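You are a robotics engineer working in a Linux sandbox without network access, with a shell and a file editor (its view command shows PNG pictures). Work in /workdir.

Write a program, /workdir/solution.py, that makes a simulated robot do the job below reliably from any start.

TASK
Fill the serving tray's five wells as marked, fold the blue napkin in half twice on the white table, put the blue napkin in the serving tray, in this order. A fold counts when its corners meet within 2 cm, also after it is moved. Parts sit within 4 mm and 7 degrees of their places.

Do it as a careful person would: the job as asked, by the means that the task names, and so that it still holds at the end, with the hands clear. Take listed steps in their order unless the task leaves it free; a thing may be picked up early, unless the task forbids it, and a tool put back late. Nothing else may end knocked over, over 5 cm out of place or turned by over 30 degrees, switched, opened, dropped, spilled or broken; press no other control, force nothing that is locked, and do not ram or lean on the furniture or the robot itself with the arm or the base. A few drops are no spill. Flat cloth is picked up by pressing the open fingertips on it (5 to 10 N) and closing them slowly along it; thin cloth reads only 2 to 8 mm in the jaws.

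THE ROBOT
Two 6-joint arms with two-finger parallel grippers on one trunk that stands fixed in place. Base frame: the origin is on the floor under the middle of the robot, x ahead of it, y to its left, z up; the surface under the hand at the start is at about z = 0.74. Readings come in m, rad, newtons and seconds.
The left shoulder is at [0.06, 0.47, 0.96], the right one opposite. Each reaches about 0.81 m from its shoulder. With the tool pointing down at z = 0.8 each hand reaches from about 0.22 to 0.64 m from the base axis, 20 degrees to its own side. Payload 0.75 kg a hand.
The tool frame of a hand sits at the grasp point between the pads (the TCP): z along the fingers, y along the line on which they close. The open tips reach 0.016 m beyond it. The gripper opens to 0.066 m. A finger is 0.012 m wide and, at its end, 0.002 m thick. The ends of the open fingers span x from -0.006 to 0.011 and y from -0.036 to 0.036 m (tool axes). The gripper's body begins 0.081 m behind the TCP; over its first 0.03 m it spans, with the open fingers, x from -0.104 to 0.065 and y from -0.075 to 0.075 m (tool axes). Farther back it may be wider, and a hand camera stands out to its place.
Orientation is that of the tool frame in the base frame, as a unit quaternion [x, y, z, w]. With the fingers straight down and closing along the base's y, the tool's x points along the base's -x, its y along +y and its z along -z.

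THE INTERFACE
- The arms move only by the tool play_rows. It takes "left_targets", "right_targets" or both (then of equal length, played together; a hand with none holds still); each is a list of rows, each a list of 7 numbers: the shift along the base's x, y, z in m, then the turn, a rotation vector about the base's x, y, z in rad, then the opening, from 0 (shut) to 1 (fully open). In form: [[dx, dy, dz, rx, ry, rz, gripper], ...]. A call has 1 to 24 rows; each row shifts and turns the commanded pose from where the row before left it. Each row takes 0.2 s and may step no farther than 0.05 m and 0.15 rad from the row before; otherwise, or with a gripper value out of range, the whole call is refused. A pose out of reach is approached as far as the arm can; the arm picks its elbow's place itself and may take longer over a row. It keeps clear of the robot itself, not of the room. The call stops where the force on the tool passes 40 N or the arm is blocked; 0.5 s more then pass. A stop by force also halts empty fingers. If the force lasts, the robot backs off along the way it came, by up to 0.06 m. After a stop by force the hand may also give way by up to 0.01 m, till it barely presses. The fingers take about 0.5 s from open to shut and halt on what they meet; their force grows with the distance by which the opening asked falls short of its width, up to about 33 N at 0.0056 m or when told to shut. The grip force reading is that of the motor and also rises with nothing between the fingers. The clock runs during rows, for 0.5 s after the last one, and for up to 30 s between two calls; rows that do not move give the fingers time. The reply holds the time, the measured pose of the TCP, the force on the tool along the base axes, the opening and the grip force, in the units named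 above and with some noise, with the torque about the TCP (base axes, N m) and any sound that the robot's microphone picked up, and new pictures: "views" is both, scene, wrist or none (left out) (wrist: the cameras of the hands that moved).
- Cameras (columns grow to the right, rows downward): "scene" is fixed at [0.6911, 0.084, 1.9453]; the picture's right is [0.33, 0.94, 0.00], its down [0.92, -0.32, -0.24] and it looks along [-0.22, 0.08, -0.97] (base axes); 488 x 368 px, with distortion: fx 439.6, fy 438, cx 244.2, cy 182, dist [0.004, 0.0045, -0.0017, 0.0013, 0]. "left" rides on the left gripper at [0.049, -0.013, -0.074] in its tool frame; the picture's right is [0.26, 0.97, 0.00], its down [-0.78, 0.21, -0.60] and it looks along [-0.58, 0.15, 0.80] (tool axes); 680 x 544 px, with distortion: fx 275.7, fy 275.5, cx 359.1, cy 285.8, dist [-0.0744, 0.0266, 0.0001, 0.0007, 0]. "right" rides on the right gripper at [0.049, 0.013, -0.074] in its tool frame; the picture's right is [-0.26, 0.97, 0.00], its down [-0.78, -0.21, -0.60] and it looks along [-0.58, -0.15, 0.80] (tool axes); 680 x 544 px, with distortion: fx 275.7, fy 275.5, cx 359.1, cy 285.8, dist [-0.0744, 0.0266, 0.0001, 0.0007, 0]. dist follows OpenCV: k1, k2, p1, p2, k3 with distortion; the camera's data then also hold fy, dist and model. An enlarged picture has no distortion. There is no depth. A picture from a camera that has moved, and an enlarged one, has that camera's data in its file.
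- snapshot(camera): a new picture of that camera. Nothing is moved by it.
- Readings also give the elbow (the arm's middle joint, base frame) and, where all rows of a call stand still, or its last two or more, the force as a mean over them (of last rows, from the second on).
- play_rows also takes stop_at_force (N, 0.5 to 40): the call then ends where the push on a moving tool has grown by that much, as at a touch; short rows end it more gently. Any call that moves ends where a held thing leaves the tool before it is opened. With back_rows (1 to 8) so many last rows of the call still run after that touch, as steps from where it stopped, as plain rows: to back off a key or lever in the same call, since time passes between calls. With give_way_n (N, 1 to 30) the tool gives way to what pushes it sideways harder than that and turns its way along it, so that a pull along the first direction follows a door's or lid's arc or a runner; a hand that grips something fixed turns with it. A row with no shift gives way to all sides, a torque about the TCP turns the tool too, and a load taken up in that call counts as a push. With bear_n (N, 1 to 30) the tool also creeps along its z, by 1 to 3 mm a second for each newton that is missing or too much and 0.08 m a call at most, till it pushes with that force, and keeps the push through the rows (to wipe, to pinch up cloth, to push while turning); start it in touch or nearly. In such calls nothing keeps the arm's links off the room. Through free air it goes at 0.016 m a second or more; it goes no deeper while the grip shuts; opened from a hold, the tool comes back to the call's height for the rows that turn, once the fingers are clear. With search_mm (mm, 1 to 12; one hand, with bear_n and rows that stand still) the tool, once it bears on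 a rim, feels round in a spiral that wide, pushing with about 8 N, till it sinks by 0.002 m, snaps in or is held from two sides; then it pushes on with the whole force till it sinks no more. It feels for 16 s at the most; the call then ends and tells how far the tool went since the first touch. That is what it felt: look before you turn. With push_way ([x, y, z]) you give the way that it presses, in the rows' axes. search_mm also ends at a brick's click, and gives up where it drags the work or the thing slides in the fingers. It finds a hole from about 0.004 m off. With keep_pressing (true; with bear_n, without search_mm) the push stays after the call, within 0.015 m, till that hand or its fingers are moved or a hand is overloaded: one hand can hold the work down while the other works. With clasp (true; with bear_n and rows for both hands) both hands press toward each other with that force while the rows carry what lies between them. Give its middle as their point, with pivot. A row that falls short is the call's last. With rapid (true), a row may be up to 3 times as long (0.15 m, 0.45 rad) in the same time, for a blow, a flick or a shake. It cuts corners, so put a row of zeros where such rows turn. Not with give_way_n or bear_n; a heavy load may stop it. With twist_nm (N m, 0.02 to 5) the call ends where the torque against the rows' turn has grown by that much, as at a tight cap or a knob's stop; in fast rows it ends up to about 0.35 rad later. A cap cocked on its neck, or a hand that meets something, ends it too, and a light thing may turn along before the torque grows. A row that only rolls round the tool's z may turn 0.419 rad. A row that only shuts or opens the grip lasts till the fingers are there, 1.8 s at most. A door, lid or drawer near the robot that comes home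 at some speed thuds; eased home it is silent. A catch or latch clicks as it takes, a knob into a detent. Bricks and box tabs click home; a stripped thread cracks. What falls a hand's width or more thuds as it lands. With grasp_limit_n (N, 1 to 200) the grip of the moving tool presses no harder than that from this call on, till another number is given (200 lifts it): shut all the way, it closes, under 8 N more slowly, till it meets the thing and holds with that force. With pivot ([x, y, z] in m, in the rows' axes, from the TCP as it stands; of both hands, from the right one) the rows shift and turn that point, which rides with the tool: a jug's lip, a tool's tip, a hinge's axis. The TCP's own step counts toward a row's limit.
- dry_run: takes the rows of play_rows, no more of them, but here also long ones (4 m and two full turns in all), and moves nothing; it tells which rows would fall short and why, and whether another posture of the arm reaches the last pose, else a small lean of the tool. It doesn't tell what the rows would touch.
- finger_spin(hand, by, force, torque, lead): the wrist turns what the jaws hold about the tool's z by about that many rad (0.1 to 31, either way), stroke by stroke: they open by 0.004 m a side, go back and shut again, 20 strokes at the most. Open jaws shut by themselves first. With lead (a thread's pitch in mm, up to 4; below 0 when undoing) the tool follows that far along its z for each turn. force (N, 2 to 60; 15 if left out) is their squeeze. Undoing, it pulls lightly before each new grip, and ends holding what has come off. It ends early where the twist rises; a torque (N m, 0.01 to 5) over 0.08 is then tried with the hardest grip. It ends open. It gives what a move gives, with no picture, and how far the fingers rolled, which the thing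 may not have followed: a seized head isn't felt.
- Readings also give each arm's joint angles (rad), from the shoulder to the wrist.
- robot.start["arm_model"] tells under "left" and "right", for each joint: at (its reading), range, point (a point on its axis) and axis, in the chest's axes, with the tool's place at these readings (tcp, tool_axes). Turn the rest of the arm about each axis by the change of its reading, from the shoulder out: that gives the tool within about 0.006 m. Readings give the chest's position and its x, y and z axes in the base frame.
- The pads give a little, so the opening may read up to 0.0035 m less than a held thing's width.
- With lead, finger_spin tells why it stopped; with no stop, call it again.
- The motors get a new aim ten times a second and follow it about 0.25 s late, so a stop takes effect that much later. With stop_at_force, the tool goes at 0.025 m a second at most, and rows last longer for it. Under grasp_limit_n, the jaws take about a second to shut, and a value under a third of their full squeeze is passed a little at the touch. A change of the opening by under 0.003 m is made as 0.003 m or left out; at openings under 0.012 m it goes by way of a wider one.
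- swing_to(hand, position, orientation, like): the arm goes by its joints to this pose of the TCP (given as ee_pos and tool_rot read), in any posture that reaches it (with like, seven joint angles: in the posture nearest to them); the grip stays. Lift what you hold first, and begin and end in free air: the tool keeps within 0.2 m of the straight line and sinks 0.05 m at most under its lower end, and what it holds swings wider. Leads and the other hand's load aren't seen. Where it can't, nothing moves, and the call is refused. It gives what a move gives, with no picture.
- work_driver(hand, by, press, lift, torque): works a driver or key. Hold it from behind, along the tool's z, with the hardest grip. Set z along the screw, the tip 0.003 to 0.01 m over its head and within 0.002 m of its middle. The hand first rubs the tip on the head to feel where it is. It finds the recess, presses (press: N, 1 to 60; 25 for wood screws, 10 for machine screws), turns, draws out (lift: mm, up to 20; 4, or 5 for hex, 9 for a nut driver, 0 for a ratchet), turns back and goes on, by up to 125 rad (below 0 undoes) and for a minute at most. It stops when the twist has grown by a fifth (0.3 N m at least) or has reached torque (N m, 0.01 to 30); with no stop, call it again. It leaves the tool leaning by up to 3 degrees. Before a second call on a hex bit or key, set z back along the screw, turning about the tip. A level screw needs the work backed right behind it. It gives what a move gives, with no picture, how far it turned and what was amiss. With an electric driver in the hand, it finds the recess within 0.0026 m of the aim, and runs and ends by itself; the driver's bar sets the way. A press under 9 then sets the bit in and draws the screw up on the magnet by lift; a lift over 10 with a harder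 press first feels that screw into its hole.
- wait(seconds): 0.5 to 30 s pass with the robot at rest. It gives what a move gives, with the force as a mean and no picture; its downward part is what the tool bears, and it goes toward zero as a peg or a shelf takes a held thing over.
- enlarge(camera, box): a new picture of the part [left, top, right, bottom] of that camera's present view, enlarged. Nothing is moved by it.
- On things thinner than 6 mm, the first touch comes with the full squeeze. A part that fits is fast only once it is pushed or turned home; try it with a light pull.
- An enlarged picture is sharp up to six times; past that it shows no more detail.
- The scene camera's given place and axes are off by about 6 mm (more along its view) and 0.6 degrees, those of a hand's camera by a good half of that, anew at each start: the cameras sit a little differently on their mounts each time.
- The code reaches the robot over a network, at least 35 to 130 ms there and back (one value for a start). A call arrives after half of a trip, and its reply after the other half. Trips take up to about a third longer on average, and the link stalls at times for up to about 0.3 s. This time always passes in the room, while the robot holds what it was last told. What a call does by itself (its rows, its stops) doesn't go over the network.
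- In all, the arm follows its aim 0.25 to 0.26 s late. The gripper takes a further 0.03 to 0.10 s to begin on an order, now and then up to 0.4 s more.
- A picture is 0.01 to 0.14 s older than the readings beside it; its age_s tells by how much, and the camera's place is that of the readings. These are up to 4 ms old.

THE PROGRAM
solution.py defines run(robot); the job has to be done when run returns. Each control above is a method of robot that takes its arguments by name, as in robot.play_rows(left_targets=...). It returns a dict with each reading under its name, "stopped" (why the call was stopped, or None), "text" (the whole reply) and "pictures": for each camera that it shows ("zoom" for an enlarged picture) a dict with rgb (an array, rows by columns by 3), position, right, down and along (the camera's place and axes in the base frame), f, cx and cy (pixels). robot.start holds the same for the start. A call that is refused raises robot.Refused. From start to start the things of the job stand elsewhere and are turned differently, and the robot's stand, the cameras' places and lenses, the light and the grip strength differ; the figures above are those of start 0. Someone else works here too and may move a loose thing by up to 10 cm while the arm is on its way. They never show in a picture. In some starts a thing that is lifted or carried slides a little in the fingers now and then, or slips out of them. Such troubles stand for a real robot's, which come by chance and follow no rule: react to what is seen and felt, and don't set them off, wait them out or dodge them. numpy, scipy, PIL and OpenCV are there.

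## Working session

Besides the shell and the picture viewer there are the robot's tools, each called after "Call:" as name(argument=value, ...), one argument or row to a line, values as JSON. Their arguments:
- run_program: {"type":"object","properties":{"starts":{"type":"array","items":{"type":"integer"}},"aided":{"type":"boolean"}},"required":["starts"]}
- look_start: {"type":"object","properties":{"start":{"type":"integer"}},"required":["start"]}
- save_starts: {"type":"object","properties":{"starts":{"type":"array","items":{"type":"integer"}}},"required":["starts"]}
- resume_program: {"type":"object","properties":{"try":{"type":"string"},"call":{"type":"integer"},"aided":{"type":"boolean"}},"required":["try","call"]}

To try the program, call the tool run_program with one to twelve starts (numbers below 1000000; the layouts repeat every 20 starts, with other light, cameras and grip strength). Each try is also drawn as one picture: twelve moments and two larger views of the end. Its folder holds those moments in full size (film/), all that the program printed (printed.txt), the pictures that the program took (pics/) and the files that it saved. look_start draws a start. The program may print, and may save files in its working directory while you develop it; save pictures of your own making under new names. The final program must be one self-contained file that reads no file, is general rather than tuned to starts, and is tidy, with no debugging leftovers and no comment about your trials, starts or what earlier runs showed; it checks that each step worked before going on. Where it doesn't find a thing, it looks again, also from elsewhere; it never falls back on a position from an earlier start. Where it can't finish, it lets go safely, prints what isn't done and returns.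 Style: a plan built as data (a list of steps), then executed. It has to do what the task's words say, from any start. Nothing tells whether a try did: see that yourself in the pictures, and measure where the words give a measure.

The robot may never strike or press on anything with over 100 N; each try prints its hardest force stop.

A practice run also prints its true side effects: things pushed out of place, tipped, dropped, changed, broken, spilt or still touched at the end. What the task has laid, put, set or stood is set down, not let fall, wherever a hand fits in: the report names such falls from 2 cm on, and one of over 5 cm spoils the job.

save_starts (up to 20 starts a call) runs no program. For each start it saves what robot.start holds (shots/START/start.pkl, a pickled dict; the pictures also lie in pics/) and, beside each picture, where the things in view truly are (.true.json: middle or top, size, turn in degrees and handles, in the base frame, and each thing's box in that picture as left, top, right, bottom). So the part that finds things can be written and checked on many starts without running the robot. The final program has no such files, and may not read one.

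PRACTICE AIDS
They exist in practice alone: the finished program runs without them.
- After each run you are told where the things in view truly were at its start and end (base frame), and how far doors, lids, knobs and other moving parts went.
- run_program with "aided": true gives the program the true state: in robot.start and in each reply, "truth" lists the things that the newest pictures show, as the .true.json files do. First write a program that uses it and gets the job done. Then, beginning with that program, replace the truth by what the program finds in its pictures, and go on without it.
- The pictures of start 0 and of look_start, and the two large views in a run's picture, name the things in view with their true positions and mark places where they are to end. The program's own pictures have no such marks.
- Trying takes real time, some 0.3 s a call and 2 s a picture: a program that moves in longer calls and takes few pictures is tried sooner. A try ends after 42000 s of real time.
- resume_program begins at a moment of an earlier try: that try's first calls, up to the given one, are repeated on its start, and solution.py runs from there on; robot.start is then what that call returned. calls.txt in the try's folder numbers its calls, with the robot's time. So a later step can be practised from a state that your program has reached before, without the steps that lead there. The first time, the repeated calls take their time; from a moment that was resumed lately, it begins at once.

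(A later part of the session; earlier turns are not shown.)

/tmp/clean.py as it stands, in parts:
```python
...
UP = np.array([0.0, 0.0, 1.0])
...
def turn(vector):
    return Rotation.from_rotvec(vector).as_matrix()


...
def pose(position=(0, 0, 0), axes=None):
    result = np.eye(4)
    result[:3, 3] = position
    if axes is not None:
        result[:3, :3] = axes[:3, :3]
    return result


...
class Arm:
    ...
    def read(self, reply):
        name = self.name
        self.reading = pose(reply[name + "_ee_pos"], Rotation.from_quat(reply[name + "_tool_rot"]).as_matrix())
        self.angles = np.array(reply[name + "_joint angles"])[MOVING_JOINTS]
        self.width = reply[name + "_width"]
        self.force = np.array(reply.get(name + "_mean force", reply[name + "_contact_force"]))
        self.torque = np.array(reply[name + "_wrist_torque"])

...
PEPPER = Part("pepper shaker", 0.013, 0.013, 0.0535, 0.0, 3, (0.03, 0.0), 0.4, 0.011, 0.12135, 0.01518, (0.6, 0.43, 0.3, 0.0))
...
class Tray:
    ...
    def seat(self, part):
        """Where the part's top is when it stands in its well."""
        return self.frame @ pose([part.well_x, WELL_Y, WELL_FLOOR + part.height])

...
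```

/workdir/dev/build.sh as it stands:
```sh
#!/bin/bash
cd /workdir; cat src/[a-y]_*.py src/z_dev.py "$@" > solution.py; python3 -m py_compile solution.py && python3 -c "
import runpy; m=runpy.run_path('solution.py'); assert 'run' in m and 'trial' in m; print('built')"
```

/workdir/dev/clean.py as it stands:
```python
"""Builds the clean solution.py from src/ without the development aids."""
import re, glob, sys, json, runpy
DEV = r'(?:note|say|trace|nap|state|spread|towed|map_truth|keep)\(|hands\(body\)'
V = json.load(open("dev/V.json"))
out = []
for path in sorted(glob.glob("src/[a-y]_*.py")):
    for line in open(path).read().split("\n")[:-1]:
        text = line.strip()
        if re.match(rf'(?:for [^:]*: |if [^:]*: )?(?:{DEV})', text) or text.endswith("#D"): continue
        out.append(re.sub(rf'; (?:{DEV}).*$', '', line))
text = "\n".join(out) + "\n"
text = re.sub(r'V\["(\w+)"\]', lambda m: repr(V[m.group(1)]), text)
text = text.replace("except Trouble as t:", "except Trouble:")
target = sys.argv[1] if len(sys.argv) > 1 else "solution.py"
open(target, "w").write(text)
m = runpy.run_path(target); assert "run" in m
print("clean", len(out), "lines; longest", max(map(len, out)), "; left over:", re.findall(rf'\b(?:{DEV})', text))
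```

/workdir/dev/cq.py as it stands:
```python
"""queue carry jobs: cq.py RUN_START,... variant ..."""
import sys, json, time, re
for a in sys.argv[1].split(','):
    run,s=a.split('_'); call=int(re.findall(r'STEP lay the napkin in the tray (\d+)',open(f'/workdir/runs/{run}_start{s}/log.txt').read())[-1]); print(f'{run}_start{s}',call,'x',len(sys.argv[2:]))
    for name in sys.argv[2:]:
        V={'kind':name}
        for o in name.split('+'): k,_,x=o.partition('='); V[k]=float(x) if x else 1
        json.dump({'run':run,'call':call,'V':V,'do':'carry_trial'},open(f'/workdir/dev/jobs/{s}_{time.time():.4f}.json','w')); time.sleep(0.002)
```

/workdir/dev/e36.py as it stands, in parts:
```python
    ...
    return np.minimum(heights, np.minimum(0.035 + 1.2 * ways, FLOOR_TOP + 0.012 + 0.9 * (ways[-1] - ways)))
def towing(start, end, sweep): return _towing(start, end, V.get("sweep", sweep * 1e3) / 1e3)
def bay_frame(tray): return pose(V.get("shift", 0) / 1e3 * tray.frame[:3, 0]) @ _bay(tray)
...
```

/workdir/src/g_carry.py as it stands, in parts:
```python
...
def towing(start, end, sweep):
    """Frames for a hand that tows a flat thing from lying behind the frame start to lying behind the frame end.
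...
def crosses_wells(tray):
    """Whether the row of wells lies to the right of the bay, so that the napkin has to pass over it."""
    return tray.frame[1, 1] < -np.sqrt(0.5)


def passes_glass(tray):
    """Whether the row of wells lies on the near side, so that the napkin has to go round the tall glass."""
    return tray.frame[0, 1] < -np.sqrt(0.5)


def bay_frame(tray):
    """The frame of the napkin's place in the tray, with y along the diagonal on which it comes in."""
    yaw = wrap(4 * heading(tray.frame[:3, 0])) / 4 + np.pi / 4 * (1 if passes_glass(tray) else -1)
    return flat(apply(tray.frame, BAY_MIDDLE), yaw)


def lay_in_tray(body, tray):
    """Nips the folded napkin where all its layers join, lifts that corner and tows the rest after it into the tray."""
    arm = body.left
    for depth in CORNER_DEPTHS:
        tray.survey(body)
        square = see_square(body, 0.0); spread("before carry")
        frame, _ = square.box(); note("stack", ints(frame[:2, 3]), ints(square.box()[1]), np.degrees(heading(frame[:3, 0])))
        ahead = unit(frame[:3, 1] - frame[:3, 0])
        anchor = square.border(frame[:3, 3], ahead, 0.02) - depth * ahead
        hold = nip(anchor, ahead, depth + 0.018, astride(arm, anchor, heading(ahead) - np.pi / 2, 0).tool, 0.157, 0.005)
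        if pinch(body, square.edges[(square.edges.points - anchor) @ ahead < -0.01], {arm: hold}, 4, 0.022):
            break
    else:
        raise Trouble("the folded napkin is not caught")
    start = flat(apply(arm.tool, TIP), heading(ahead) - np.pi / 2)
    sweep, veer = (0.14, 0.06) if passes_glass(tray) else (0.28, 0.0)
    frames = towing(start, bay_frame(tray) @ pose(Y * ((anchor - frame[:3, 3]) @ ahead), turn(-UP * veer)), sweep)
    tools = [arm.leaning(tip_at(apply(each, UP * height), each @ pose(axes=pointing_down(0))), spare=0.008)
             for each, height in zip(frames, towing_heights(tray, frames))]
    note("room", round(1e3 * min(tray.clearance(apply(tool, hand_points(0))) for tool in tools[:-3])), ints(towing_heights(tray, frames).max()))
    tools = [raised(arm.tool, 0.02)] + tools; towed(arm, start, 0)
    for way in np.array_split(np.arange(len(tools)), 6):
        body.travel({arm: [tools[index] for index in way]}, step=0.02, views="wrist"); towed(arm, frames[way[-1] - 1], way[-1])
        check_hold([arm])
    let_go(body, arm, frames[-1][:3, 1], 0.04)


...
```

```bash
cd /workdir && cat src/f_fold.py
```

```text
# ---------------------------------------------------------------- taking hold of cloth

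# A pinch: the tool's pose and opening as the fingertips meet the table, and its pose at each width while they shut.
Pinch = namedtuple("Pinch", "tool opening at")


def astride(arm, point, yaw, opening, spare=0.012):
    """A pinch in which both fingers gather the cloth toward the point between them."""
    tool = tip_at(point, pointing_down(yaw))
    tool = arm.leaning(tool, tool[:3, 1], spare)
    return Pinch(tool, opening, lambda width: tool)


def nip(anchor, outward, opening, axes, tilt, lag):
    """A pinch in which one finger stays on the cloth at the anchor and the other one sweeps the border up against it.

    The hand tilts, so that the sweeping finger keeps to the bare table.
    """
    tilted = turn(np.cross(UP, outward) * tilt)

    def at(width):
        swept = width - lag * min(1, (opening - width) / 0.018)
        sweeper = on_table(anchor) + outward * swept + UP * 0.006 * abs(axes[2, 0])
        return tip_at(sweeper - tilted @ outward * width / 2, tilted @ axes[:3, :3])

    return Pinch(at(opening), opening, at)


def backed_off(arm, tool):
    return arm.leaning(raised(tool @ pose(-0.05 * UP), 0.045), tool[:3, 1], 0.006)


def lift_off(body, arms):
    body.move({arm: [raised(arm.tool, 0.025), backed_off(arm, arm.tool)] for arm in arms}, step=0.025)


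def press(body, edges, pinches, force, hover, tries=1, **options):
    """Presses the open fingertips on the cloth; False if the hand cameras do not find its edges where they were.

    With more than one try, a hand that lands off its place or with one finger higher is set down anew.
    """
    body.travel({arm: [cruising(arm, arm.tool), backed_off(arm, each.tool)] for arm, each in pinches.items()},
                {arm: each.opening for arm, each in pinches.items()}, views="wrist")
    goals = {}
    for arm, each in pinches.items():
        if arm.take_bearings(body.hand_view(arm), lambda eye: edges, 0.002 * (hover > 0.02)) is None:
            arm.widen_doubt(0.25)
            return False
        out = level(arm.bearing(each.tool[:3, 3]))
        give = np.r_[-(0.0004 + 0.00045 * force) * out, 0.009 * np.cross(UP, out)]
        goals[arm] = raised(nudged(each.tool, give, apply(each.tool, TIP)), hover)
    for left_over in range(tries)[::-1]:
        body.travel(goals)
        body.play({arm: [arm.reading_for(goal)] * (6 + int(hover / 0.003)) for arm, goal in goals.items()},
                  bear_n=force, push_way=DOWN, views="wrist", **options)
        for arm, goal in list(goals.items()):
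            tool = pinches[arm].tool
            error = np.r_[(apply(arm.tool, TIP) - apply(tool, TIP)) * [1, 1, 0], gap(tool, arm.tool)[3:]]
            note("pressed", arm.name, 1e3 * (apply(arm.tool, TIP) - apply(tool, TIP)), np.degrees(error[3:]))
            goals[arm] = nudged(goal, -0.8 * error, apply(goal, TIP))
            if abs(error[:3] @ tool[:3, 1]) < 0.002 and abs(error[3:] @ np.cross(UP, tool[:3, 1])) < 0.0095:
                del goals[arm]
        if not goals or not left_over:
            return True
        lift_off(body, goals)


def drag(body, edges, holds, shift, force):
    """Presses the open fingertips on the cloth and draws it along by the shift, or till it is taut."""
    if press(body, edges, holds, force, 0.012):
        ways = {arm: straight(arm.aim, pose(shift) @ arm.aim, 0.006) for arm in holds}
        body.play(ways, bear_n=force, push_way=DOWN)
        for arm, each in holds.items(): note("dragged", arm.name, 1e3 * (apply(arm.tool, TIP) - apply(each.tool, TIP)))
        lift_off(body, holds)


def pinch(body, edges, pinches, force, hover, tries=1, is_sound=lambda: True):
    """Shuts the pressed fingertips along the cloth; False, with the cloth let go, if a hold is empty or not sound."""
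    def sweep(shares):
        widths = {arm: np.r_[np.linspace(each.opening, 0.013, 11), np.zeros(4)][shares]
                  for arm, each in pinches.items()}
        ways = {arm: [nudged(arm.aim, gap(each.at(arm.opening), each.at(width))) for width in widths[arm]]
                for arm, each in pinches.items()}
        body.play(ways, widths, bear_n=force, push_way=DOWN, views="wrist")

    if not press(body, edges, pinches, force, hover, tries):
        return False
    sweep(np.arange(1, 15))
    for arm, each in pinches.items(): note("closed", arm.name, 1e3 * (apply(arm.tool, TIP) - apply(each.at(0), TIP)), np.degrees(gap(each.at(0), arm.tool)[3:]), "WIDTH", round(1e3 * arm.width, 1))
    nap("closed")
    missed = [arm for arm in pinches if arm.width < THINNEST_HOLD]
    if missed:
        lift_off(body, missed)
    elif is_sound():
        return True
    pinches = {arm: each for arm, each in pinches.items() if arm not in missed}
    if pinches:
        sweep(np.arange(10, -1, -1)); nap("undone")
        lift_off(body, pinches)
    return False


def check_hold(arms):
    if min(arm.width for arm in arms) < THINNEST_HOLD:
        raise Trouble("the napkin has slipped out of the fingers")


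def let_go(body, arm, outward, opening, way_off=((0, 0.03), (0, 0.08))):
    """Opens the hand so that the finger on the cloth's side stays and the held tail can fall outward.

    Then the hand leaves by these steps outward and up.
    """
    apart = arm.tool[:3, 1] * np.sign(arm.tool[:3, 1] @ outward)
    widths = np.linspace(0.014, opening, 4)
    tools = [pose(arm.tool[:3, 3] + apart * width / 2, arm.tool) for width in widths]
    body.play({arm: [arm.reading_for(tool) for tool in tools]}, {arm: widths}, views="wrist")
    nap("opened")
    away = [arm.leaning(pose(out * outward + height * UP) @ tools[-1], spare=0.004) for out, height in way_off]
    body.move({arm: away}, step=0.015, views="wrist")


# ---------------------------------------------------------------- the first fold

CREASE_X, HANGING = 0.364, 0.1575
SCOOP_WAYS = np.radians([-42, -50, -86])
SCOOP_LEAN, SCOOP_OPENING, SCOOP_HEIGHT, HOLD_LEAN = np.radians(57), 0.055, 0.005, np.radians(47)


def scooping(tip, way, lean, opening):
    """The tool with one finger under the other and the lower one's tip at this point, leant along the heading way."""
    tilt = turn(np.cross(level(way), UP) * lean)
    return tip_at(tip + tilt @ level(way) * opening / 2, tilt @ pointing_down(way - np.pi / 2))


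def lower_tip(arm):
    return apply(arm.tool, TIP - Y * arm.width / 2)


def draw_clear(body, tray, cloth):
    """Draws the open napkin to the right if it lies too near the tray for the left hand; True if it lay clear."""
    arm, (frame, _) = body.right, cloth.box()
    side = cloth.border(frame[:3, 3], frame[:3, 1])
    hand = apply(astride(body.left, side - 0.024 * frame[:3, 1], heading(-frame[:3, 1]), 0.05).tool, hand_points(0.05))
    for way in np.arange(0, 0.12, 0.01):
        if min(tray.clearance(points - way * Y) for points in (hand, cloth.outline)) > 0.018 + 0.015 * (way > 0):
            break
    note("draw clear", way)
    hold = astride(arm, cloth.border(frame[:3, 3], -frame[:3, 1]) + 0.035 * frame[:3, 1], heading(frame[:3, 1]), 0.062)
    if way:
        drag(body, cloth.edges, {arm: hold}, -(way + 0.008) * Y, 4)
    return not way


def gathered_evenly(body, before, frame):
    """False if the pinches have drawn in too much: what has slid under the fingers would shorten a layer."""
    with suppress(Trouble):
        after, ways = see_napkin(body, 0.0015), np.outer([-1, 1], frame[:3, 0])
        for middle in apply(frame, np.outer([0.155, -0.155], Y)):
            were, ends = np.array([[cloth.border(middle, way, 0.01) for way in ways] for cloth in (before, after)])
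            drawn = np.linalg.norm(ends - were, axis=1)[after.lightness_at(ends + 0.008 * ways) > 0.6]; say("GATHERED", ints(drawn))
            if drawn.max(initial=0) > 0.0295 or drawn.sum() > 0.046:
                return False
    return True


def smooth(body, cloth):
    """Draws one half of the open napkin away from the other, so that a ridge between them flattens out."""
    frame, _ = cloth.box()
    way = frame[:3, 0] * np.sign(0.46 - frame[0, 3])
    points = {arm: apply(frame, -0.145 * arm.hand * Y) + 0.08 * way for arm in body.arms.values()}
    holds = {arm: astride(arm, point, arm.bearing(point), 0.05, 0.06) for arm, point in points.items()}
    drag(body, cloth.edges, holds, 0.055 * way, 4); nap("smoothed")


def take_sides(body, tray, weave):
    """Pinches the open napkin at the middles of its left and right side; returns the two pinches."""
    rumpled = False
    for attempt in range(12):
        park(body, body.arms.values(), attempt % 2)
        try:
            cloth = see_napkin(body, 0.0015)
            if rumpled:
                rumpled = False
                smooth(body, cloth)
                continue
            if attempt < 3 and not draw_clear(body, tray, cloth):
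                continue
            weave.learn(cloth); map_truth(weave)
        except Trouble as t:
            note("take_sides", t)
            continue
        points = {body.left: weave.at(0.003, HALF_SIDE - 0.023), body.right: weave.at(0, 0.018 - HALF_SIDE)}
        line = points[body.left] - points[body.right]
        pinches = {arm: astride(arm, point, heading(line * arm.hand), 0.047) for arm, point in points.items()}
        if pinch(body, cloth.edges, pinches, 4, 0.01, 4,
                 lambda: attempt > 5 or gathered_evenly(body, cloth, weave.frame)):
            return pinches
        rumpled = True
    raise Trouble("the open napkin is not found or not caught")


def crease_end(arm, tray):
    """How far to the left the folded napkin can be held, with room for the hand to lie low along its end."""
    def hand(ahead, way, lean=SCOOP_LEAN, opening=SCOOP_OPENING):
        tool = scooping(np.array([CREASE_X + ahead, 0.17 * ahead, TABLE_Z + 0.004]), way, lean, opening)
        return apply(tool, np.r_[hand_points(opening), arm.wrist + grid(*[[-0.04, 0, 0.04]] * 3)])

    points = np.concatenate([hand(0, SCOOP_WAYS[0]), hand(0.04, SCOOP_WAYS[1]), hand(0.085, SCOOP_WAYS[1]),
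                             *[hand(0.13, way) for way in np.linspace(*SCOOP_WAYS[1:], 4)],
                             hand(0.13, SCOOP_WAYS[2], HOLD_LEAN, 0)])
    return next((y for y in np.arange(0.045, -0.04, -0.005) if tray.clearance(points + y * Y) > 0.016), -0.04)


def fold_once(body, tray, weave):
    """Hangs the napkin by the middles of its sides and lays it down doubled, with the crease toward the robot.

    The left hand turns its wrist over on the way, and stays with its lower finger under the crease's end.
    """
    left, right = body.left, body.right
    spots = {arm: each.tool for arm, each in take_sides(body, tray, weave).items()}
    origin = flat(apply(spots[left], TIP), heading(apply(spots[left], TIP) - apply(spots[right], TIP)) - np.pi / 2)
    left_y = crease_end(left, tray); note("left_y", left_y)

    def hands(frame):
        return {arm: arm.leaning(frame @ inverse(origin) @ spot, spare=0.012) for arm, spot in spots.items()}

    def above(ahead, height, roll=0.0):
        return pose([CREASE_X + ahead, left_y, TABLE_Z + height] + left.shift * [1, 1, 0], turn(-Y * roll))

    body.travel({arm: raised(arm.tool, 0.04) for arm in spots}, step=0.02)
    run = 1.18 * HANGING + 0.03
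    top, start = pose(origin[:3, 3] - 0.02 * X + UP * (HANGING + 0.024), origin), above(run, HANGING + 0.024, 0.13)
    frames = [between(origin, top, 0.5)] + [between(top, start, share) for share in np.linspace(0, 1, 5)]
    poses = [hands(frame) for frame in frames]
    body.move({arm: [each[arm] for each in poses] for arm in spots}, step=0.025, rest=2, views="wrist")
    nap("hanging")
    check_hold(spots)
    frames = [start]
    for frame in (above(run / 2 + 0.015, HANGING / 2 + 0.02, 0.2), above(0.03, 0.018, 0.26), above(0, 0.009, 0.26)):
        frames += straight(frames[-1], frame, 0.018)
    poses = [hands(frame) for frame in frames]
    tips = np.array([apply(each[left], TIP) for each in poses])
    last = left.reading_for(scooping(tips[-1], SCOOP_WAYS[0], np.radians(44), 0), -1)
    tips += np.linspace(apply(left.aim, TIP) - tips[0], apply(last, TIP) - tips[-1], len(tips))
    wrist = left.angles_for(last, -1)[3:]
    way = left.wrist_way(left.angles_for(left.aim), [wrist[0], 0.2, wrist[2]], [tips[0]] * 10)
    body.play({left: way + way[-1:]})
    over = left.wrist_way(left.angles_for(way[-1], 1), [wrist[0], -0.2, wrist[2]], [tips[0]] * 2)[-1]
    body.swing(left, over, -1)
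    way = left.wrist_way(left.angles_for(over, -1), wrist, tips[1:])
    body.play({left: way + way[-1:], right: [right.reading_for(each[right]) for each in poses[1:]]}, views="wrist")
    nap("laid")
    check_hold(spots)
    if left.angles[4] > 0:
        raise Trouble("the left wrist did not stay turned over")
    body.move({right: raised(right.tool, 0.003)}, {right: 0.02}, rest=1)
    away = [hands(above(*place))[right] for place in ((-0.022, 0.02, 0.13), (-0.03, 0.05), (-0.02, 0.1))]
    body.move({right: away}, step=0.025)
    strip = see_strip(body, weave)
    spread("fold1", weave.frame)
    borders = [strip.border(weave.at(0.06, y), way * weave.frame[:3, 0]) for y in (-0.14, 0.1) for way in (-1, 1)]
    sides = apply(inverse(weave.frame), borders)
    note("sides", ints(sides[:, 0]))
    if np.ptp(sides[:, 0]) > HALF_SIDE + 0.035:
        raise Trouble("the corners of the first fold do not meet")


def see_strip(body, weave):
    """Looks at the napkin folded once, with the right hand out of the way, and finds the frame of its upper layer."""
    for place in (0, 1):
        park(body, [body.right], place)
        try:
            strip = see_napkin(body, 0.0035)
            frame, sides = strip.box()
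            guess = frame @ pose([sides[0] / 2 - HALF_SIDE - 0.004, 0, 0])
            weave.follow(strip, guess, lambda threads: threads[:, 0] > 0.05)
            return strip
        except Trouble:
            if place:
                raise


def flat_edges(strip, weave, left_end):
    """The edges of the upper layer's squares where it lies flat, up to this far to the left."""
    local = apply(inverse(weave.frame), strip.edges.points)
    return strip.edges[(local[:, 0] > 0.04) & (local[:, 1] < left_end)]


# ---------------------------------------------------------------- the second fold

OPEN_TAIL = 0.036
NIP_DEPTHS, NIP_WAY, NIP_LEAN = (0.027, 0.032, 0.029, 0.036, 0.032, 0.04), np.radians(32), np.radians(44)

# Stretches of the way down as the end is laid over. A place tells how far short of its goal and how high the left hand
# is, then how far ahead of it and above it the right hand is. That one leaves slack, or the lower layer would turn.
LAY_OVER = (((0.145, 0.156, -0.011, -0.008), (0.052, 0.07, 0.0, 0.003)),
            ((0.027, 0.046, -0.002, 0.008),),
            ((0.002, 0.022, -0.004, 0.012), (-0.002, 0.014, -0.005, 0.014)))
WAY_OFF_CORNER = ((0.008, 0.008), (0.017, 0.018), (0.028, 0.03), (0.04, 0.05), (0.045, 0.08))


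def take_open_corner(body, tray, weave):
    """Slides the left hand's lower finger along under the strip's end and shuts on both layers near the open corner.

    The right hand holds the strip down meanwhile.
    """
    arm, opening = body.left, SCOOP_OPENING
    for _ in range(3):
        strip = see_strip(body, weave)
        pin = astride(body.right, weave.at(0.1, -0.03), heading(weave.frame[:3, 1]), 0.06)
        if press(body, flat_edges(strip, weave, 0.13), {body.right: pin}, 3, 0.012, keep_pressing=True):
            break
    frame = weave.frame
    first, (plough, last) = SCOOP_WAYS[0], SCOOP_WAYS[1:] + heading(frame[:3, 0])
    start = lower_tip(arm)
    low = on_table(start) + UP * SCOOP_HEIGHT + 0.006 * level(first)
    goal = weave.at(HALF_SIDE - 0.029, HALF_SIDE - 0.023) + UP * SCOOP_HEIGHT
    state("pinned", arm, low, frame)
    shares = np.linspace(0.2, 1, 5)
    tools = [scooping(start + (low - start) * share, first, np.radians(44 + 13 * share ** 2), opening * share)
             for share in shares]
    widths = [0.0, *np.maximum(opening * shares, 0.013)]
    body.play({arm: [arm.reading_for(tool) for tool in tools + tools[-1:]]}, {arm: widths}, views="wrist")
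    state("open", arm, low, frame)
    arm.correct()
    turned = low + 0.3 * (goal - low) + 0.35 * frame[:3, 1] * ((goal - low) @ frame[:3, 1])
    tools = [scooping(low + share * (turned - low), first + share * (plough - first), SCOOP_LEAN, opening)
             for share in shares]
    tools += [scooping(tip, plough, SCOOP_LEAN, opening) for tip in ((turned + goal) / 2, goal)]
    body.glide(arm, tools, 0.008, views="wrist")
    state("slid", arm, goal, frame)
    tools = [scooping(goal, way, SCOOP_LEAN, opening) for way in np.linspace(plough, last, 8)[1:]]
    body.glide(arm, tools, 0.01, views="wrist")
    state("round", arm, goal, frame)
    widths, shares = [*np.linspace(opening, 0.013, 5)[1:], 0.0, 0.0, 0.0], np.array([0.3, 0.55, 0.8, 1, 1, 1, 1])
    rises, leans = shares * (0.011 - SCOOP_HEIGHT), SCOOP_LEAN + shares * (HOLD_LEAN - SCOOP_LEAN)
    tools = [scooping(goal + UP * rise, last, lean, width) for rise, lean, width in zip(rises, leans, widths)]
    body.play({arm: [arm.reading_for(tool) for tool in tools]}, {arm: widths}, views="wrist")
    state("shut", arm, goal, frame)
    lift_off(body, [body.right])
    check_hold([arm])


def take_closed_corner(body, weave):
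    """Nips the crease's left end with the right hand; returns where the nipped place lay, and how far from the end."""
    arm = body.right
    for depth in NIP_DEPTHS:
        strip = see_strip(body, weave)
        across, along = weave.frame[:3, 0], weave.frame[:3, 1]
        anchor = strip.border(weave.at(0, HALF_SIDE - 0.045), -across) + 0.025 * across + (0.045 - depth) * along
        state("seen", body.left, weave.at(HALF_SIDE, HALF_SIDE), weave.frame)
        outward = level(heading(along) + NIP_WAY)
        hold = nip(anchor, outward, depth + 0.023, pointing_down(heading(outward) - np.pi / 2, NIP_LEAN), 0.035, 0.0035)
        if pinch(body, flat_edges(strip, weave, 0.12), {arm: hold}, 3, 0.016):
            hands(body)
            body.move({arm: tip_at(anchor + 0.004 * across + 0.04 * UP, hold.tool)}, step=0.015, rest=1, views="wrist")
            note("test lift", round(1e3 * arm.width, 1))
            if arm.width > THINNEST_HOLD + 0.0003:
                return anchor, depth
            body.move({arm: tip_at(anchor + 0.01 * UP, hold.tool)}, step=0.015)
            let_go(body, arm, outward, 0.04)
    raise Trouble("the napkin's closed corner is not caught")


def fold_again(body, tray, weave):
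    """Lifts the strip's left end by both corners, draws the strip along, and lays that end over on the other one."""
    left, right = body.left, body.right
    see_strip(body, weave)
    held = (weave.at(HALF_SIDE, HALF_SIDE) - apply(left.tool, TIP)) @ weave.frame[:3, :3]; note("held", ints(held))
    anchor, depth = take_closed_corner(body, weave)
    tips = {right: anchor, left: on_table(apply(left.tool, TIP))}
    across = weave.frame[:3, 0]
    origin = flat(tips[left], heading(across))
    holds = {arm: inverse(origin) @ tip_at(tip + (arm is right) * 0.002 * across, arm.tool)
             for arm, tip in tips.items()}

    def carry(frames, step, leads=((0, 0),) * 3, **options):
        """Takes both holds through the frames, the right one ahead and higher by the leads."""
        goals = {arm: [arm.leaning(frame @ pose(np.r_[0, -lead, rise] * (arm is right)) @ hold, spare=0.004)
                       for frame, (lead, rise) in zip(frames, leads)] for arm, hold in holds.items()}
        body.travel(goals, step=step, **options)
        hands(body)
        check_hold(holds)

    def laid(back, height):
        corner = flat(weave.at(HALF_SIDE, -HALF_SIDE), heading(weave.frame[:3, 0]))
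        return corner @ pose([0.002 - held[0], OPEN_TAIL + 0.007 + back, height])

    carry([origin @ pose([0, 0, 0.05])], 0.02, views="wrist")
    top = pose([origin[0, 3], 0.14 + left.shift[1], TABLE_Z + 0.19])
    carry([origin @ pose([0, 0.01, 0.11]), top], 0.025, [(0, -0.008)] * 2, views="wrist")
    drawn = see_napkin(body, 0.0035)
    end = drawn.outline[drawn.outline[:, 1] < drawn.outline[:, 1].min() + 0.06]
    guess = flat([end[:, 0].max() - HALF_SIDE - 0.003, end[:, 1].min() + HALF_SIDE + 0.005], 0.0)
    weave.follow(drawn, guess, lambda threads: (threads[:, 0] > 0.05) & (threads[:, 1] < -0.06))
    state("drawn", left, weave.at(HALF_SIDE, -HALF_SIDE), weave.frame); note("yaw", np.degrees(heading(weave.frame[:3, 0])), np.degrees(heading(across)))
    holds[right][:2, 3] += [-0.005, depth - OPEN_TAIL - apply(inverse(origin), anchor)[1]]
    for places, step in zip(LAY_OVER, (0.02, 0.012, 0.012)):
        carry([laid(*place[:2]) for place in places], step, [place[2:] for place in places], views="both")
    state("laid", left, weave.at(HALF_SIDE, -HALF_SIDE), weave.frame)
    let_go(body, right, -weave.frame[:3, 1], 0.044)
    park(body, [right])
    let_go(body, left, -weave.frame[:3, 1], 0.046, WAY_OFF_CORNER)
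    spread("left off", weave.frame)
    body.move({left: left.leaning(top @ holds[left], spare=0.004)})
    body.swing(left, left.reading_for(pose([0.36, 0.25, 1.0], pointing_down(-1.6)), 1), 1)
    see_square(body, 0.0)


def see_square(body, floor):
    """Looks at the napkin with the hands out of the way, and makes sure that it lies folded to a quarter."""
    for place in (0, 1):
        park(body, body.arms.values(), place)
        try:
            square = see_napkin(body, floor + 0.007); note("square", ints(square.box()[1]))
            if abs(square.box()[1] - HALF_SIDE).max() > 0.038:
                raise Trouble("the napkin does not lie folded with its corners together")
            return square
        except Trouble:
            if place:
                raise
```

```bash
cd /workdir && sed -i 's|^def towing(start, end, sweep): return _towing(start, end, |def towing(start, end, sweep): return _towing(start, end @ pose(axes=turn(-UP * V.get("veer", 0) / 1e3)), |' dev/e36.py && dev/build.sh dev/e36.py && python3 dev/cq.py 093_374,094_354 shift=22+sweep=480+veer=-100; python3 dev/cq.py 093_427 base sweep=200
```

```text
built
093_start374 134 x 1
094_start354 173 x 1
093_start427 130 x 2
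```

Call:
resume_program(
  try="094_start354",
  call=173,
  aided=true,
)

```text
start 354: the program ran to its end; ended at 366 s after 26 calls; force stops 0; side effects: none; picture: runs/104_start354/film.png
truly, at the start (base frame, m): serving tray middle [0.528, 0.38, 0.756], turned -174.0 degrees; juice glass middle [0.442, 0.38, 0.786], turned -174.0 degrees; green dip pot middle [0.476, 0.48, 0.769], turned -174.0 degrees; yellow butter pot middle [0.576, 0.491, 0.767], turned -174.0 degrees; white salt shaker middle [0.621, 0.4, 0.773], turned -174.0 degrees; black pepper shaker middle [0.537, 0.391, 0.773], turned -174.0 degrees; blue napkin middle [0.434, -0.046, 0.74], its own corners [[0.232, 0.123, 0.741], [0.268, -0.239, 0.741], [0.627, -0.209, 0.741], [0.59, 0.152, 0.741]], 100% lying open; white table top [0.52, 0.13, 0.74], turned -90.0 degrees; serving tray top [0.523, 0.421, 0.746], turned -174.0 degrees
truly, at the end (base frame, m): serving tray middle [0.528, 0.38, 0.756], turned -174.0 degrees; juice glass middle [0.653, 0.264, 0.798], turned -174.0 degrees; green dip pot middle [0.585, 0.258, 0.781], turned 150.0 degrees; yellow butter pot middle [0.521, 0.25, 0.779], turned 163.0 degrees; white salt shaker middle [0.47, 0.244, 0.785], turned 161.0 degrees; black pepper shaker middle [0.42, 0.239, 0.785], turned 163.0 degrees; blue napkin middle [0.509, 0.417, 0.75], its own corners [[0.427, 0.32, 0.748], [0.438, 0.314, 0.749], [0.434, 0.327, 0.748], [0.427, 0.332, 0.748]], 26% lying open; white table top [0.52, 0.13, 0.74], turned -90.0 degrees; serving tray top [0.523, 0.421, 0.746], turned -174.0 degrees; yellow screw cap middle [0.28, -0.493, 0.757], turned 0.0 degrees; blue screw cap middle [0.28, -0.558, 0.757],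 turned 0.0 degrees; red screw cap middle [0.28, -0.428, 0.757], turned 0.0 degrees; white dripper middle [0.355, -0.501, 0.76], turned 0.0 degrees; white dripper middle [0.355, -0.453, 0.76], turned 0.0 degrees; white dripper middle [0.355, -0.549, 0.76], turned 0.0 degrees; green screw cap middle [0.28, -0.623, 0.757], turned 0.0 degrees
```

Call:
resume_program(
  try="093_start374",
  call=134,
  aided=true,
)

```text
start 374: the program ran to its end; ended at 302 s after 26 calls; force stops 0; side effects: none; picture: runs/105_start374/film.png
truly, at the start (base frame, m): serving tray middle [0.528, 0.38, 0.756], turned -174.0 degrees; juice glass middle [0.442, 0.38, 0.786], turned -174.0 degrees; green dip pot middle [0.476, 0.48, 0.769], turned -174.0 degrees; yellow butter pot middle [0.576, 0.491, 0.767], turned -174.0 degrees; white salt shaker middle [0.621, 0.4, 0.773], turned -174.0 degrees; black pepper shaker middle [0.537, 0.391, 0.773], turned -174.0 degrees; blue napkin middle [0.434, -0.046, 0.74], its own corners [[0.232, 0.123, 0.741], [0.268, -0.239, 0.741], [0.627, -0.209, 0.741], [0.59, 0.152, 0.741]], 100% lying open; white table top [0.52, 0.13, 0.74], turned -90.0 degrees; serving tray top [0.523, 0.421, 0.746], turned -174.0 degrees
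truly, at the end (base frame, m): serving tray middle [0.528, 0.38, 0.756], turned -174.0 degrees; juice glass middle [0.654, 0.265, 0.798], turned -176.0 degrees; green dip pot middle [0.584, 0.257, 0.781], turned 139.0 degrees; yellow butter pot middle [0.521, 0.251, 0.779], turned 163.0 degrees; white salt shaker middle [0.468, 0.245, 0.785], turned 162.0 degrees; black pepper shaker middle [0.422, 0.239, 0.785], turned 161.0 degrees; blue napkin middle [0.505, 0.415, 0.749], its own corners [[0.43, 0.316, 0.749], [0.429, 0.315, 0.747], [0.427, 0.321, 0.747], [0.43, 0.325, 0.749]], 26% lying open; white table top [0.52, 0.13, 0.74], turned -90.0 degrees; serving tray top [0.523, 0.421, 0.746], turned -174.0 degrees; yellow screw cap middle [0.28, -0.493, 0.757], turned 0.0 degrees; red screw cap middle [0.28, -0.428, 0.757], turned 0.0 degrees; blue screw cap middle [0.28, -0.558, 0.757], turned 0.0 degrees; white dripper middle [0.355, -0.501, 0.76], turned 0.0 degrees; white dripper middle [0.355, -0.453, 0.76], turned 0.0 degrees; white dripper middle [0.355, -0.549, 0.76], turned 0.0 degrees; green screw cap middle [0.28, -0.623, 0.757], turned 0.0 degrees
```

Call:
resume_program(
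  try="093_start427",
  call=130,
  aided=true,
)

```text
start 427: the program ran to its end; ended at 292 s after 26 calls; force stops 0; side effects: none; picture: runs/106_start427/film.png
truly, at the start (base frame, m): serving tray middle [0.461, 0.385, 0.756], turned 177.0 degrees; juice glass middle [0.377, 0.399, 0.786], turned 177.0 degrees; green dip pot middle [0.427, 0.492, 0.769], turned 177.0 degrees; yellow butter pot middle [0.526, 0.487, 0.767], turned 177.0 degrees; white salt shaker middle [0.557, 0.39, 0.773], turned 177.0 degrees; black pepper shaker middle [0.472, 0.394, 0.773], turned 177.0 degrees; blue napkin middle [0.481, -0.078, 0.74], its own corners [[0.306, 0.119, 0.741], [0.288, -0.244, 0.741], [0.647, -0.268, 0.741], [0.665, 0.094, 0.741]], 100% lying open; white table top [0.57, 0.13, 0.74], turned -90.0 degrees; serving tray top [0.463, 0.426, 0.746], turned 177.0 degrees
truly, at the end (base frame, m): serving tray middle [0.461, 0.385, 0.756], turned 177.0 degrees; juice glass middle [0.565, 0.252, 0.798], turned 159.0 degrees; green dip pot middle [0.496, 0.255, 0.781], turned 142.0 degrees; yellow butter pot middle [0.434, 0.257, 0.779], turned 154.0 degrees; white salt shaker middle [0.381, 0.26, 0.785], turned 153.0 degrees; black pepper shaker middle [0.333, 0.263, 0.785], turned 151.0 degrees; blue napkin middle [0.466, 0.423, 0.749], its own corners [[0.38, 0.339, 0.749], [0.372, 0.338, 0.747], [0.37, 0.344, 0.748], [0.377, 0.349, 0.749]], 26% lying open; white table top [0.57, 0.13, 0.74], turned -90.0 degrees; serving tray top [0.463, 0.426, 0.746], turned 177.0 degrees; yellow screw cap middle [0.33, -0.493, 0.757], turned 0.0 degrees; blue screw cap middle [0.33, -0.558, 0.757], turned 0.0 degrees; red screw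 cap middle [0.33, -0.428, 0.757], turned 0.0 degrees; green screw cap middle [0.33, -0.623, 0.757], turned 0.0 degrees; white dripper middle [0.405, -0.549, 0.76], turned 0.0 degrees; white dripper middle [0.405, -0.453, 0.76], turned 0.0 degrees; dripper stand middle [0.405, -0.525, 0.748], turned -90.0 degrees
```

Call:
resume_program(
  try="093_start427",
  call=130,
  aided=true,
)

```text
start 427: the program ran to its end; ended at 292 s after 26 calls; force stops 0; side effects: none; picture: runs/107_start427/film.png
truly, at the start (base frame, m): serving tray middle [0.461, 0.385, 0.756], turned 177.0 degrees; juice glass middle [0.377, 0.399, 0.786], turned 177.0 degrees; green dip pot middle [0.427, 0.492, 0.769], turned 177.0 degrees; yellow butter pot middle [0.526, 0.487, 0.767], turned 177.0 degrees; white salt shaker middle [0.557, 0.39, 0.773], turned 177.0 degrees; black pepper shaker middle [0.472, 0.394, 0.773], turned 177.0 degrees; blue napkin middle [0.481, -0.078, 0.74], its own corners [[0.306, 0.119, 0.741], [0.288, -0.244, 0.741], [0.647, -0.268, 0.741], [0.665, 0.094, 0.741]], 100% lying open; white table top [0.57, 0.13, 0.74], turned -90.0 degrees; serving tray top [0.463, 0.426, 0.746], turned 177.0 degrees
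truly, at the end (base frame, m): serving tray middle [0.461, 0.385, 0.756], turned 177.0 degrees; juice glass middle [0.565, 0.252, 0.798], turned 159.0 degrees; green dip pot middle [0.496, 0.255, 0.781], turned 142.0 degrees; yellow butter pot middle [0.434, 0.257, 0.779], turned 154.0 degrees; white salt shaker middle [0.381, 0.26, 0.785], turned 153.0 degrees; black pepper shaker middle [0.333, 0.263, 0.785], turned 151.0 degrees; blue napkin middle [0.465, 0.415, 0.749], its own corners [[0.386, 0.325, 0.749], [0.376, 0.322, 0.748], [0.374, 0.329, 0.748], [0.382, 0.335, 0.749]], 26% lying open; white table top [0.57, 0.13, 0.74], turned -90.0 degrees; serving tray top [0.463, 0.426, 0.746], turned 177.0 degrees; yellow screw cap middle [0.33, -0.493, 0.757], turned 0.0 degrees; blue screw cap middle [0.33, -0.558, 0.757], turned 0.0 degrees; red screw cap middle [0.33, -0.428, 0.757], turned 0.0 degrees; green screw cap middle [0.33, -0.623, 0.757], turned 0.0 degrees; white dripper middle [0.405, -0.549, 0.76], turned 0.0 degrees; white dripper middle [0.405, -0.453, 0.76], turned 0.0 degrees; dripper stand middle [0.405, -0.525, 0.748], turned -90.0 degrees
```

```bash
cd /workdir && for r in 104 105 106 107; do ls -d runs/${r}_*; grep -h "STEP lay\|TOWED\|UPRIGHT\|SPREAD END\|FINAL\|TROUBLE\|CRASH" runs/${r}_start*/log.txt | sed 's/np.float[0-9]*//g'; done
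```

```text
runs/104_start354
STEP lay the (job) shift=22+sweep=480+veer=-100
TOWED 0 tip [390, 18, 4] plan 147 is 149 len 205 z 2 spread 13 w 2.4
TOWED 7 tip [363, 91, 121] plan 132 is 139 len 127 z 2 spread 13 w 2.4
TOWED 15 tip [367, 187, 171] plan 109 is 87 len 49 z 1 spread 14 w 2.4
TOWED 23 tip [405, 274, 170] plan 87 is 49 len 74 z 1 spread 19 w 2.4
TOWED 31 tip [463, 351, 169] plan 70 is 39 len 113 z 7 spread 24 w 2.4
TOWED 39 tip [530, 416, 86] plan 58 is 43 len 170 z 18 spread 24 w 2.4
TOWED 46 tip [569, 477, 20] plan 57 is 52 len 202 z 8 spread 22 w 2.4
UPRIGHT? salt shaker [(0.89), (0.67)] [0]
UPRIGHT? pepper shaker [(0.79), (0.73)] [0]
SPREAD END 21 [[-9, 0, 8], [2, -7, 9], [-2, 7, 8], [-9, 12, 8]] at [450, 315] top 0.78 0.26
FINAL seated 5 margins [67, 27] [34, 17] sides [180, 185] off [7, 0] turn 1
runs/105_start374
STEP lay the (job) shift=22+sweep=480+veer=-100
TOWED 0 tip [388, 40, 4] plan 142 is 144 len 207 z 2 spread 8 w 3.6
TOWED 7 tip [357, 113, 124] plan 130 is 137 len 123 z 2 spread 8 w 3.4
TOWED 15 tip [355, 206, 164] plan 110 is 113 len 82 z 2 spread 10 w 3.4
TOWED 23 tip [394, 293, 168] plan 88 is 60 len 96 z 2 spread 9 w 3.4
TOWED 30 tip [446, 354, 170] plan 71 is 41 len 118 z 2 spread 10 w 3.4
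TOWED 37 tip [502, 415, 96] plan 60 is 47 len 163 z 18 spread 13 w 3.4
TOWED 44 tip [551, 481, 20] plan 58 is 53 len 207 z 8 spread 10 w 4.1
UPRIGHT? salt shaker [(0.88), (0.68)] [0]
UPRIGHT? pepper shaker [(0.83), (0.7)] [0]
SPREAD END 10 [[2, -2, 9], [1, -3, 7], [-1, 3, 7], [2, 7, 9]] at [425, 315] top 0.778 0.26
FINAL seated 5 margins [67, 23] [28, 17] sides [183, 182] off [3, -2] turn 3
runs/106_start427
STEP lay the (job) base
TOWED 0 tip [386, 67, 4] plan 143 is 144 len 205 z 2 spread 8 w 4.8
TOWED 7 tip [385, 149, 118] plan 122 is 128 len 137 z 2 spread 9 w 4.4
TOWED 15 tip [362, 242, 153] plan 113 is 117 len 101 z 2 spread 8 w 3.0
TOWED 23 tip [349, 342, 154] plan 104 is 107 len 144 z 2 spread 10 w 3.0
TOWED 31 tip [366, 434, 89] plan 92 is 86 len 147 z 70 spread 14 w 3.0
TOWED 39 tip [438, 485, 72] plan 64 is 59 len 176 z 31 spread 13 w 3.0
TOWED 47 tip [522, 500, 21] plan 42 is 41 len 209 z 8 spread 12 w 3.0
UPRIGHT? salt shaker [(0.81), (0.77)] [0]
UPRIGHT? pepper shaker [(0.73), (0.76)] [0]
SPREAD END 12 [[9, -2, 9], [1, -3, 7], [-1, 3, 8], [6, 8, 9]] at [361, 360] top 0.773 0.26
FINAL seated 5 margins [48, 29] [47, 21] sides [187, 181] off [2, -3] turn 0
runs/107_start427
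STEP lay the (job) sweep=200
TOWED 0 tip [385, 67, 4] plan 143 is 143 len 205 z 2 spread 8 w 4.6
TOWED 8 tip [405, 158, 134] plan 116 is 121 len 113 z 2 spread 9 w 4.1
TOWED 16 tip [386, 253, 171] plan 108 is 116 len 89 z 2 spread 12 w 4.1
TOWED 24 tip [372, 341, 156] plan 103 is 108 len 149 z 3 spread 13 w 4.1
TOWED 32 tip [374, 437, 98] plan 95 is 104 len 148 z 53 spread 16 w 4.1
TOWED 40 tip [435, 502, 73] plan 71 is 74 len 176 z 34 spread 12 w 4.1
TOWED 48 tip [521, 499, 20] plan 42 is 45 len 215 z 9 spread 14 w 4.6
UPRIGHT? salt shaker [(0.82), (0.75)] [0]
UPRIGHT? pepper shaker [(0.76), (0.77)] [0]
SPREAD END 14 [[11, 0, 9], [1, -4, 8], [-1, 4, 8], [7, 10, 9]] at [365, 344] top 0.774 0.26
FINAL seated 5 margins [45, 32] [39, 6] sides [186, 183] off [7, -11] turn 5
```

```bash
cd /workdir && python3 - <<'E'
p='src/g_carry.py'
s=open(p).read()
s=s.replace('''    sweep, veer = (0.14, 0.06) if passes_glass(tray) else (0.28, 0.0)
    frames = towing(start, bay_frame(tray) @ pose(Y * ((anchor - frame[:3, 3]) @ ahead), turn(-UP * veer)), sweep)
''','''    frames = way_in(tray, start, bay_frame(tray) @ pose(Y * ((anchor - frame[:3, 3]) @ ahead)))
''')
s=s.replace('''def lay_in_tray(body, tray):''','''def way_in(tray, start, end):
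    """The towing frames into the bay: wide of the glass, and round the shakers if there is table enough before them."""
    if passes_glass(tray):
        return towing(start, end @ pose(axes=turn(-UP * 0.06)), 0.14)
    if crosses_wells(tray) and tray.seat(PEPPER)[0, 3] > 0.39:
        return towing(start, pose(0.03 * tray.frame[:3, 0]) @ end, 0.45)
    return towing(start, end, 0.28)


def lay_in_tray(body, tray):''')
s=s.replace('''so that the napkin has to pass over it."""''','''so that the napkin has to pass over or round it."""''')
open(p,'w').write(s)
E
rm -rf dev/src_108; cp -r src dev/src_108; python3 dev/clean.py; python3 dev/unused.py solution.py; awk 'length>120' solution.py; cp solution.py dev/solution_108.py; wc solution.py
```

```text
clean 2295 lines; longest 120 ; left over: []
unused local take_open_corner tray
unused local fold_again tray
  2295  14196 116306 solution.py
```

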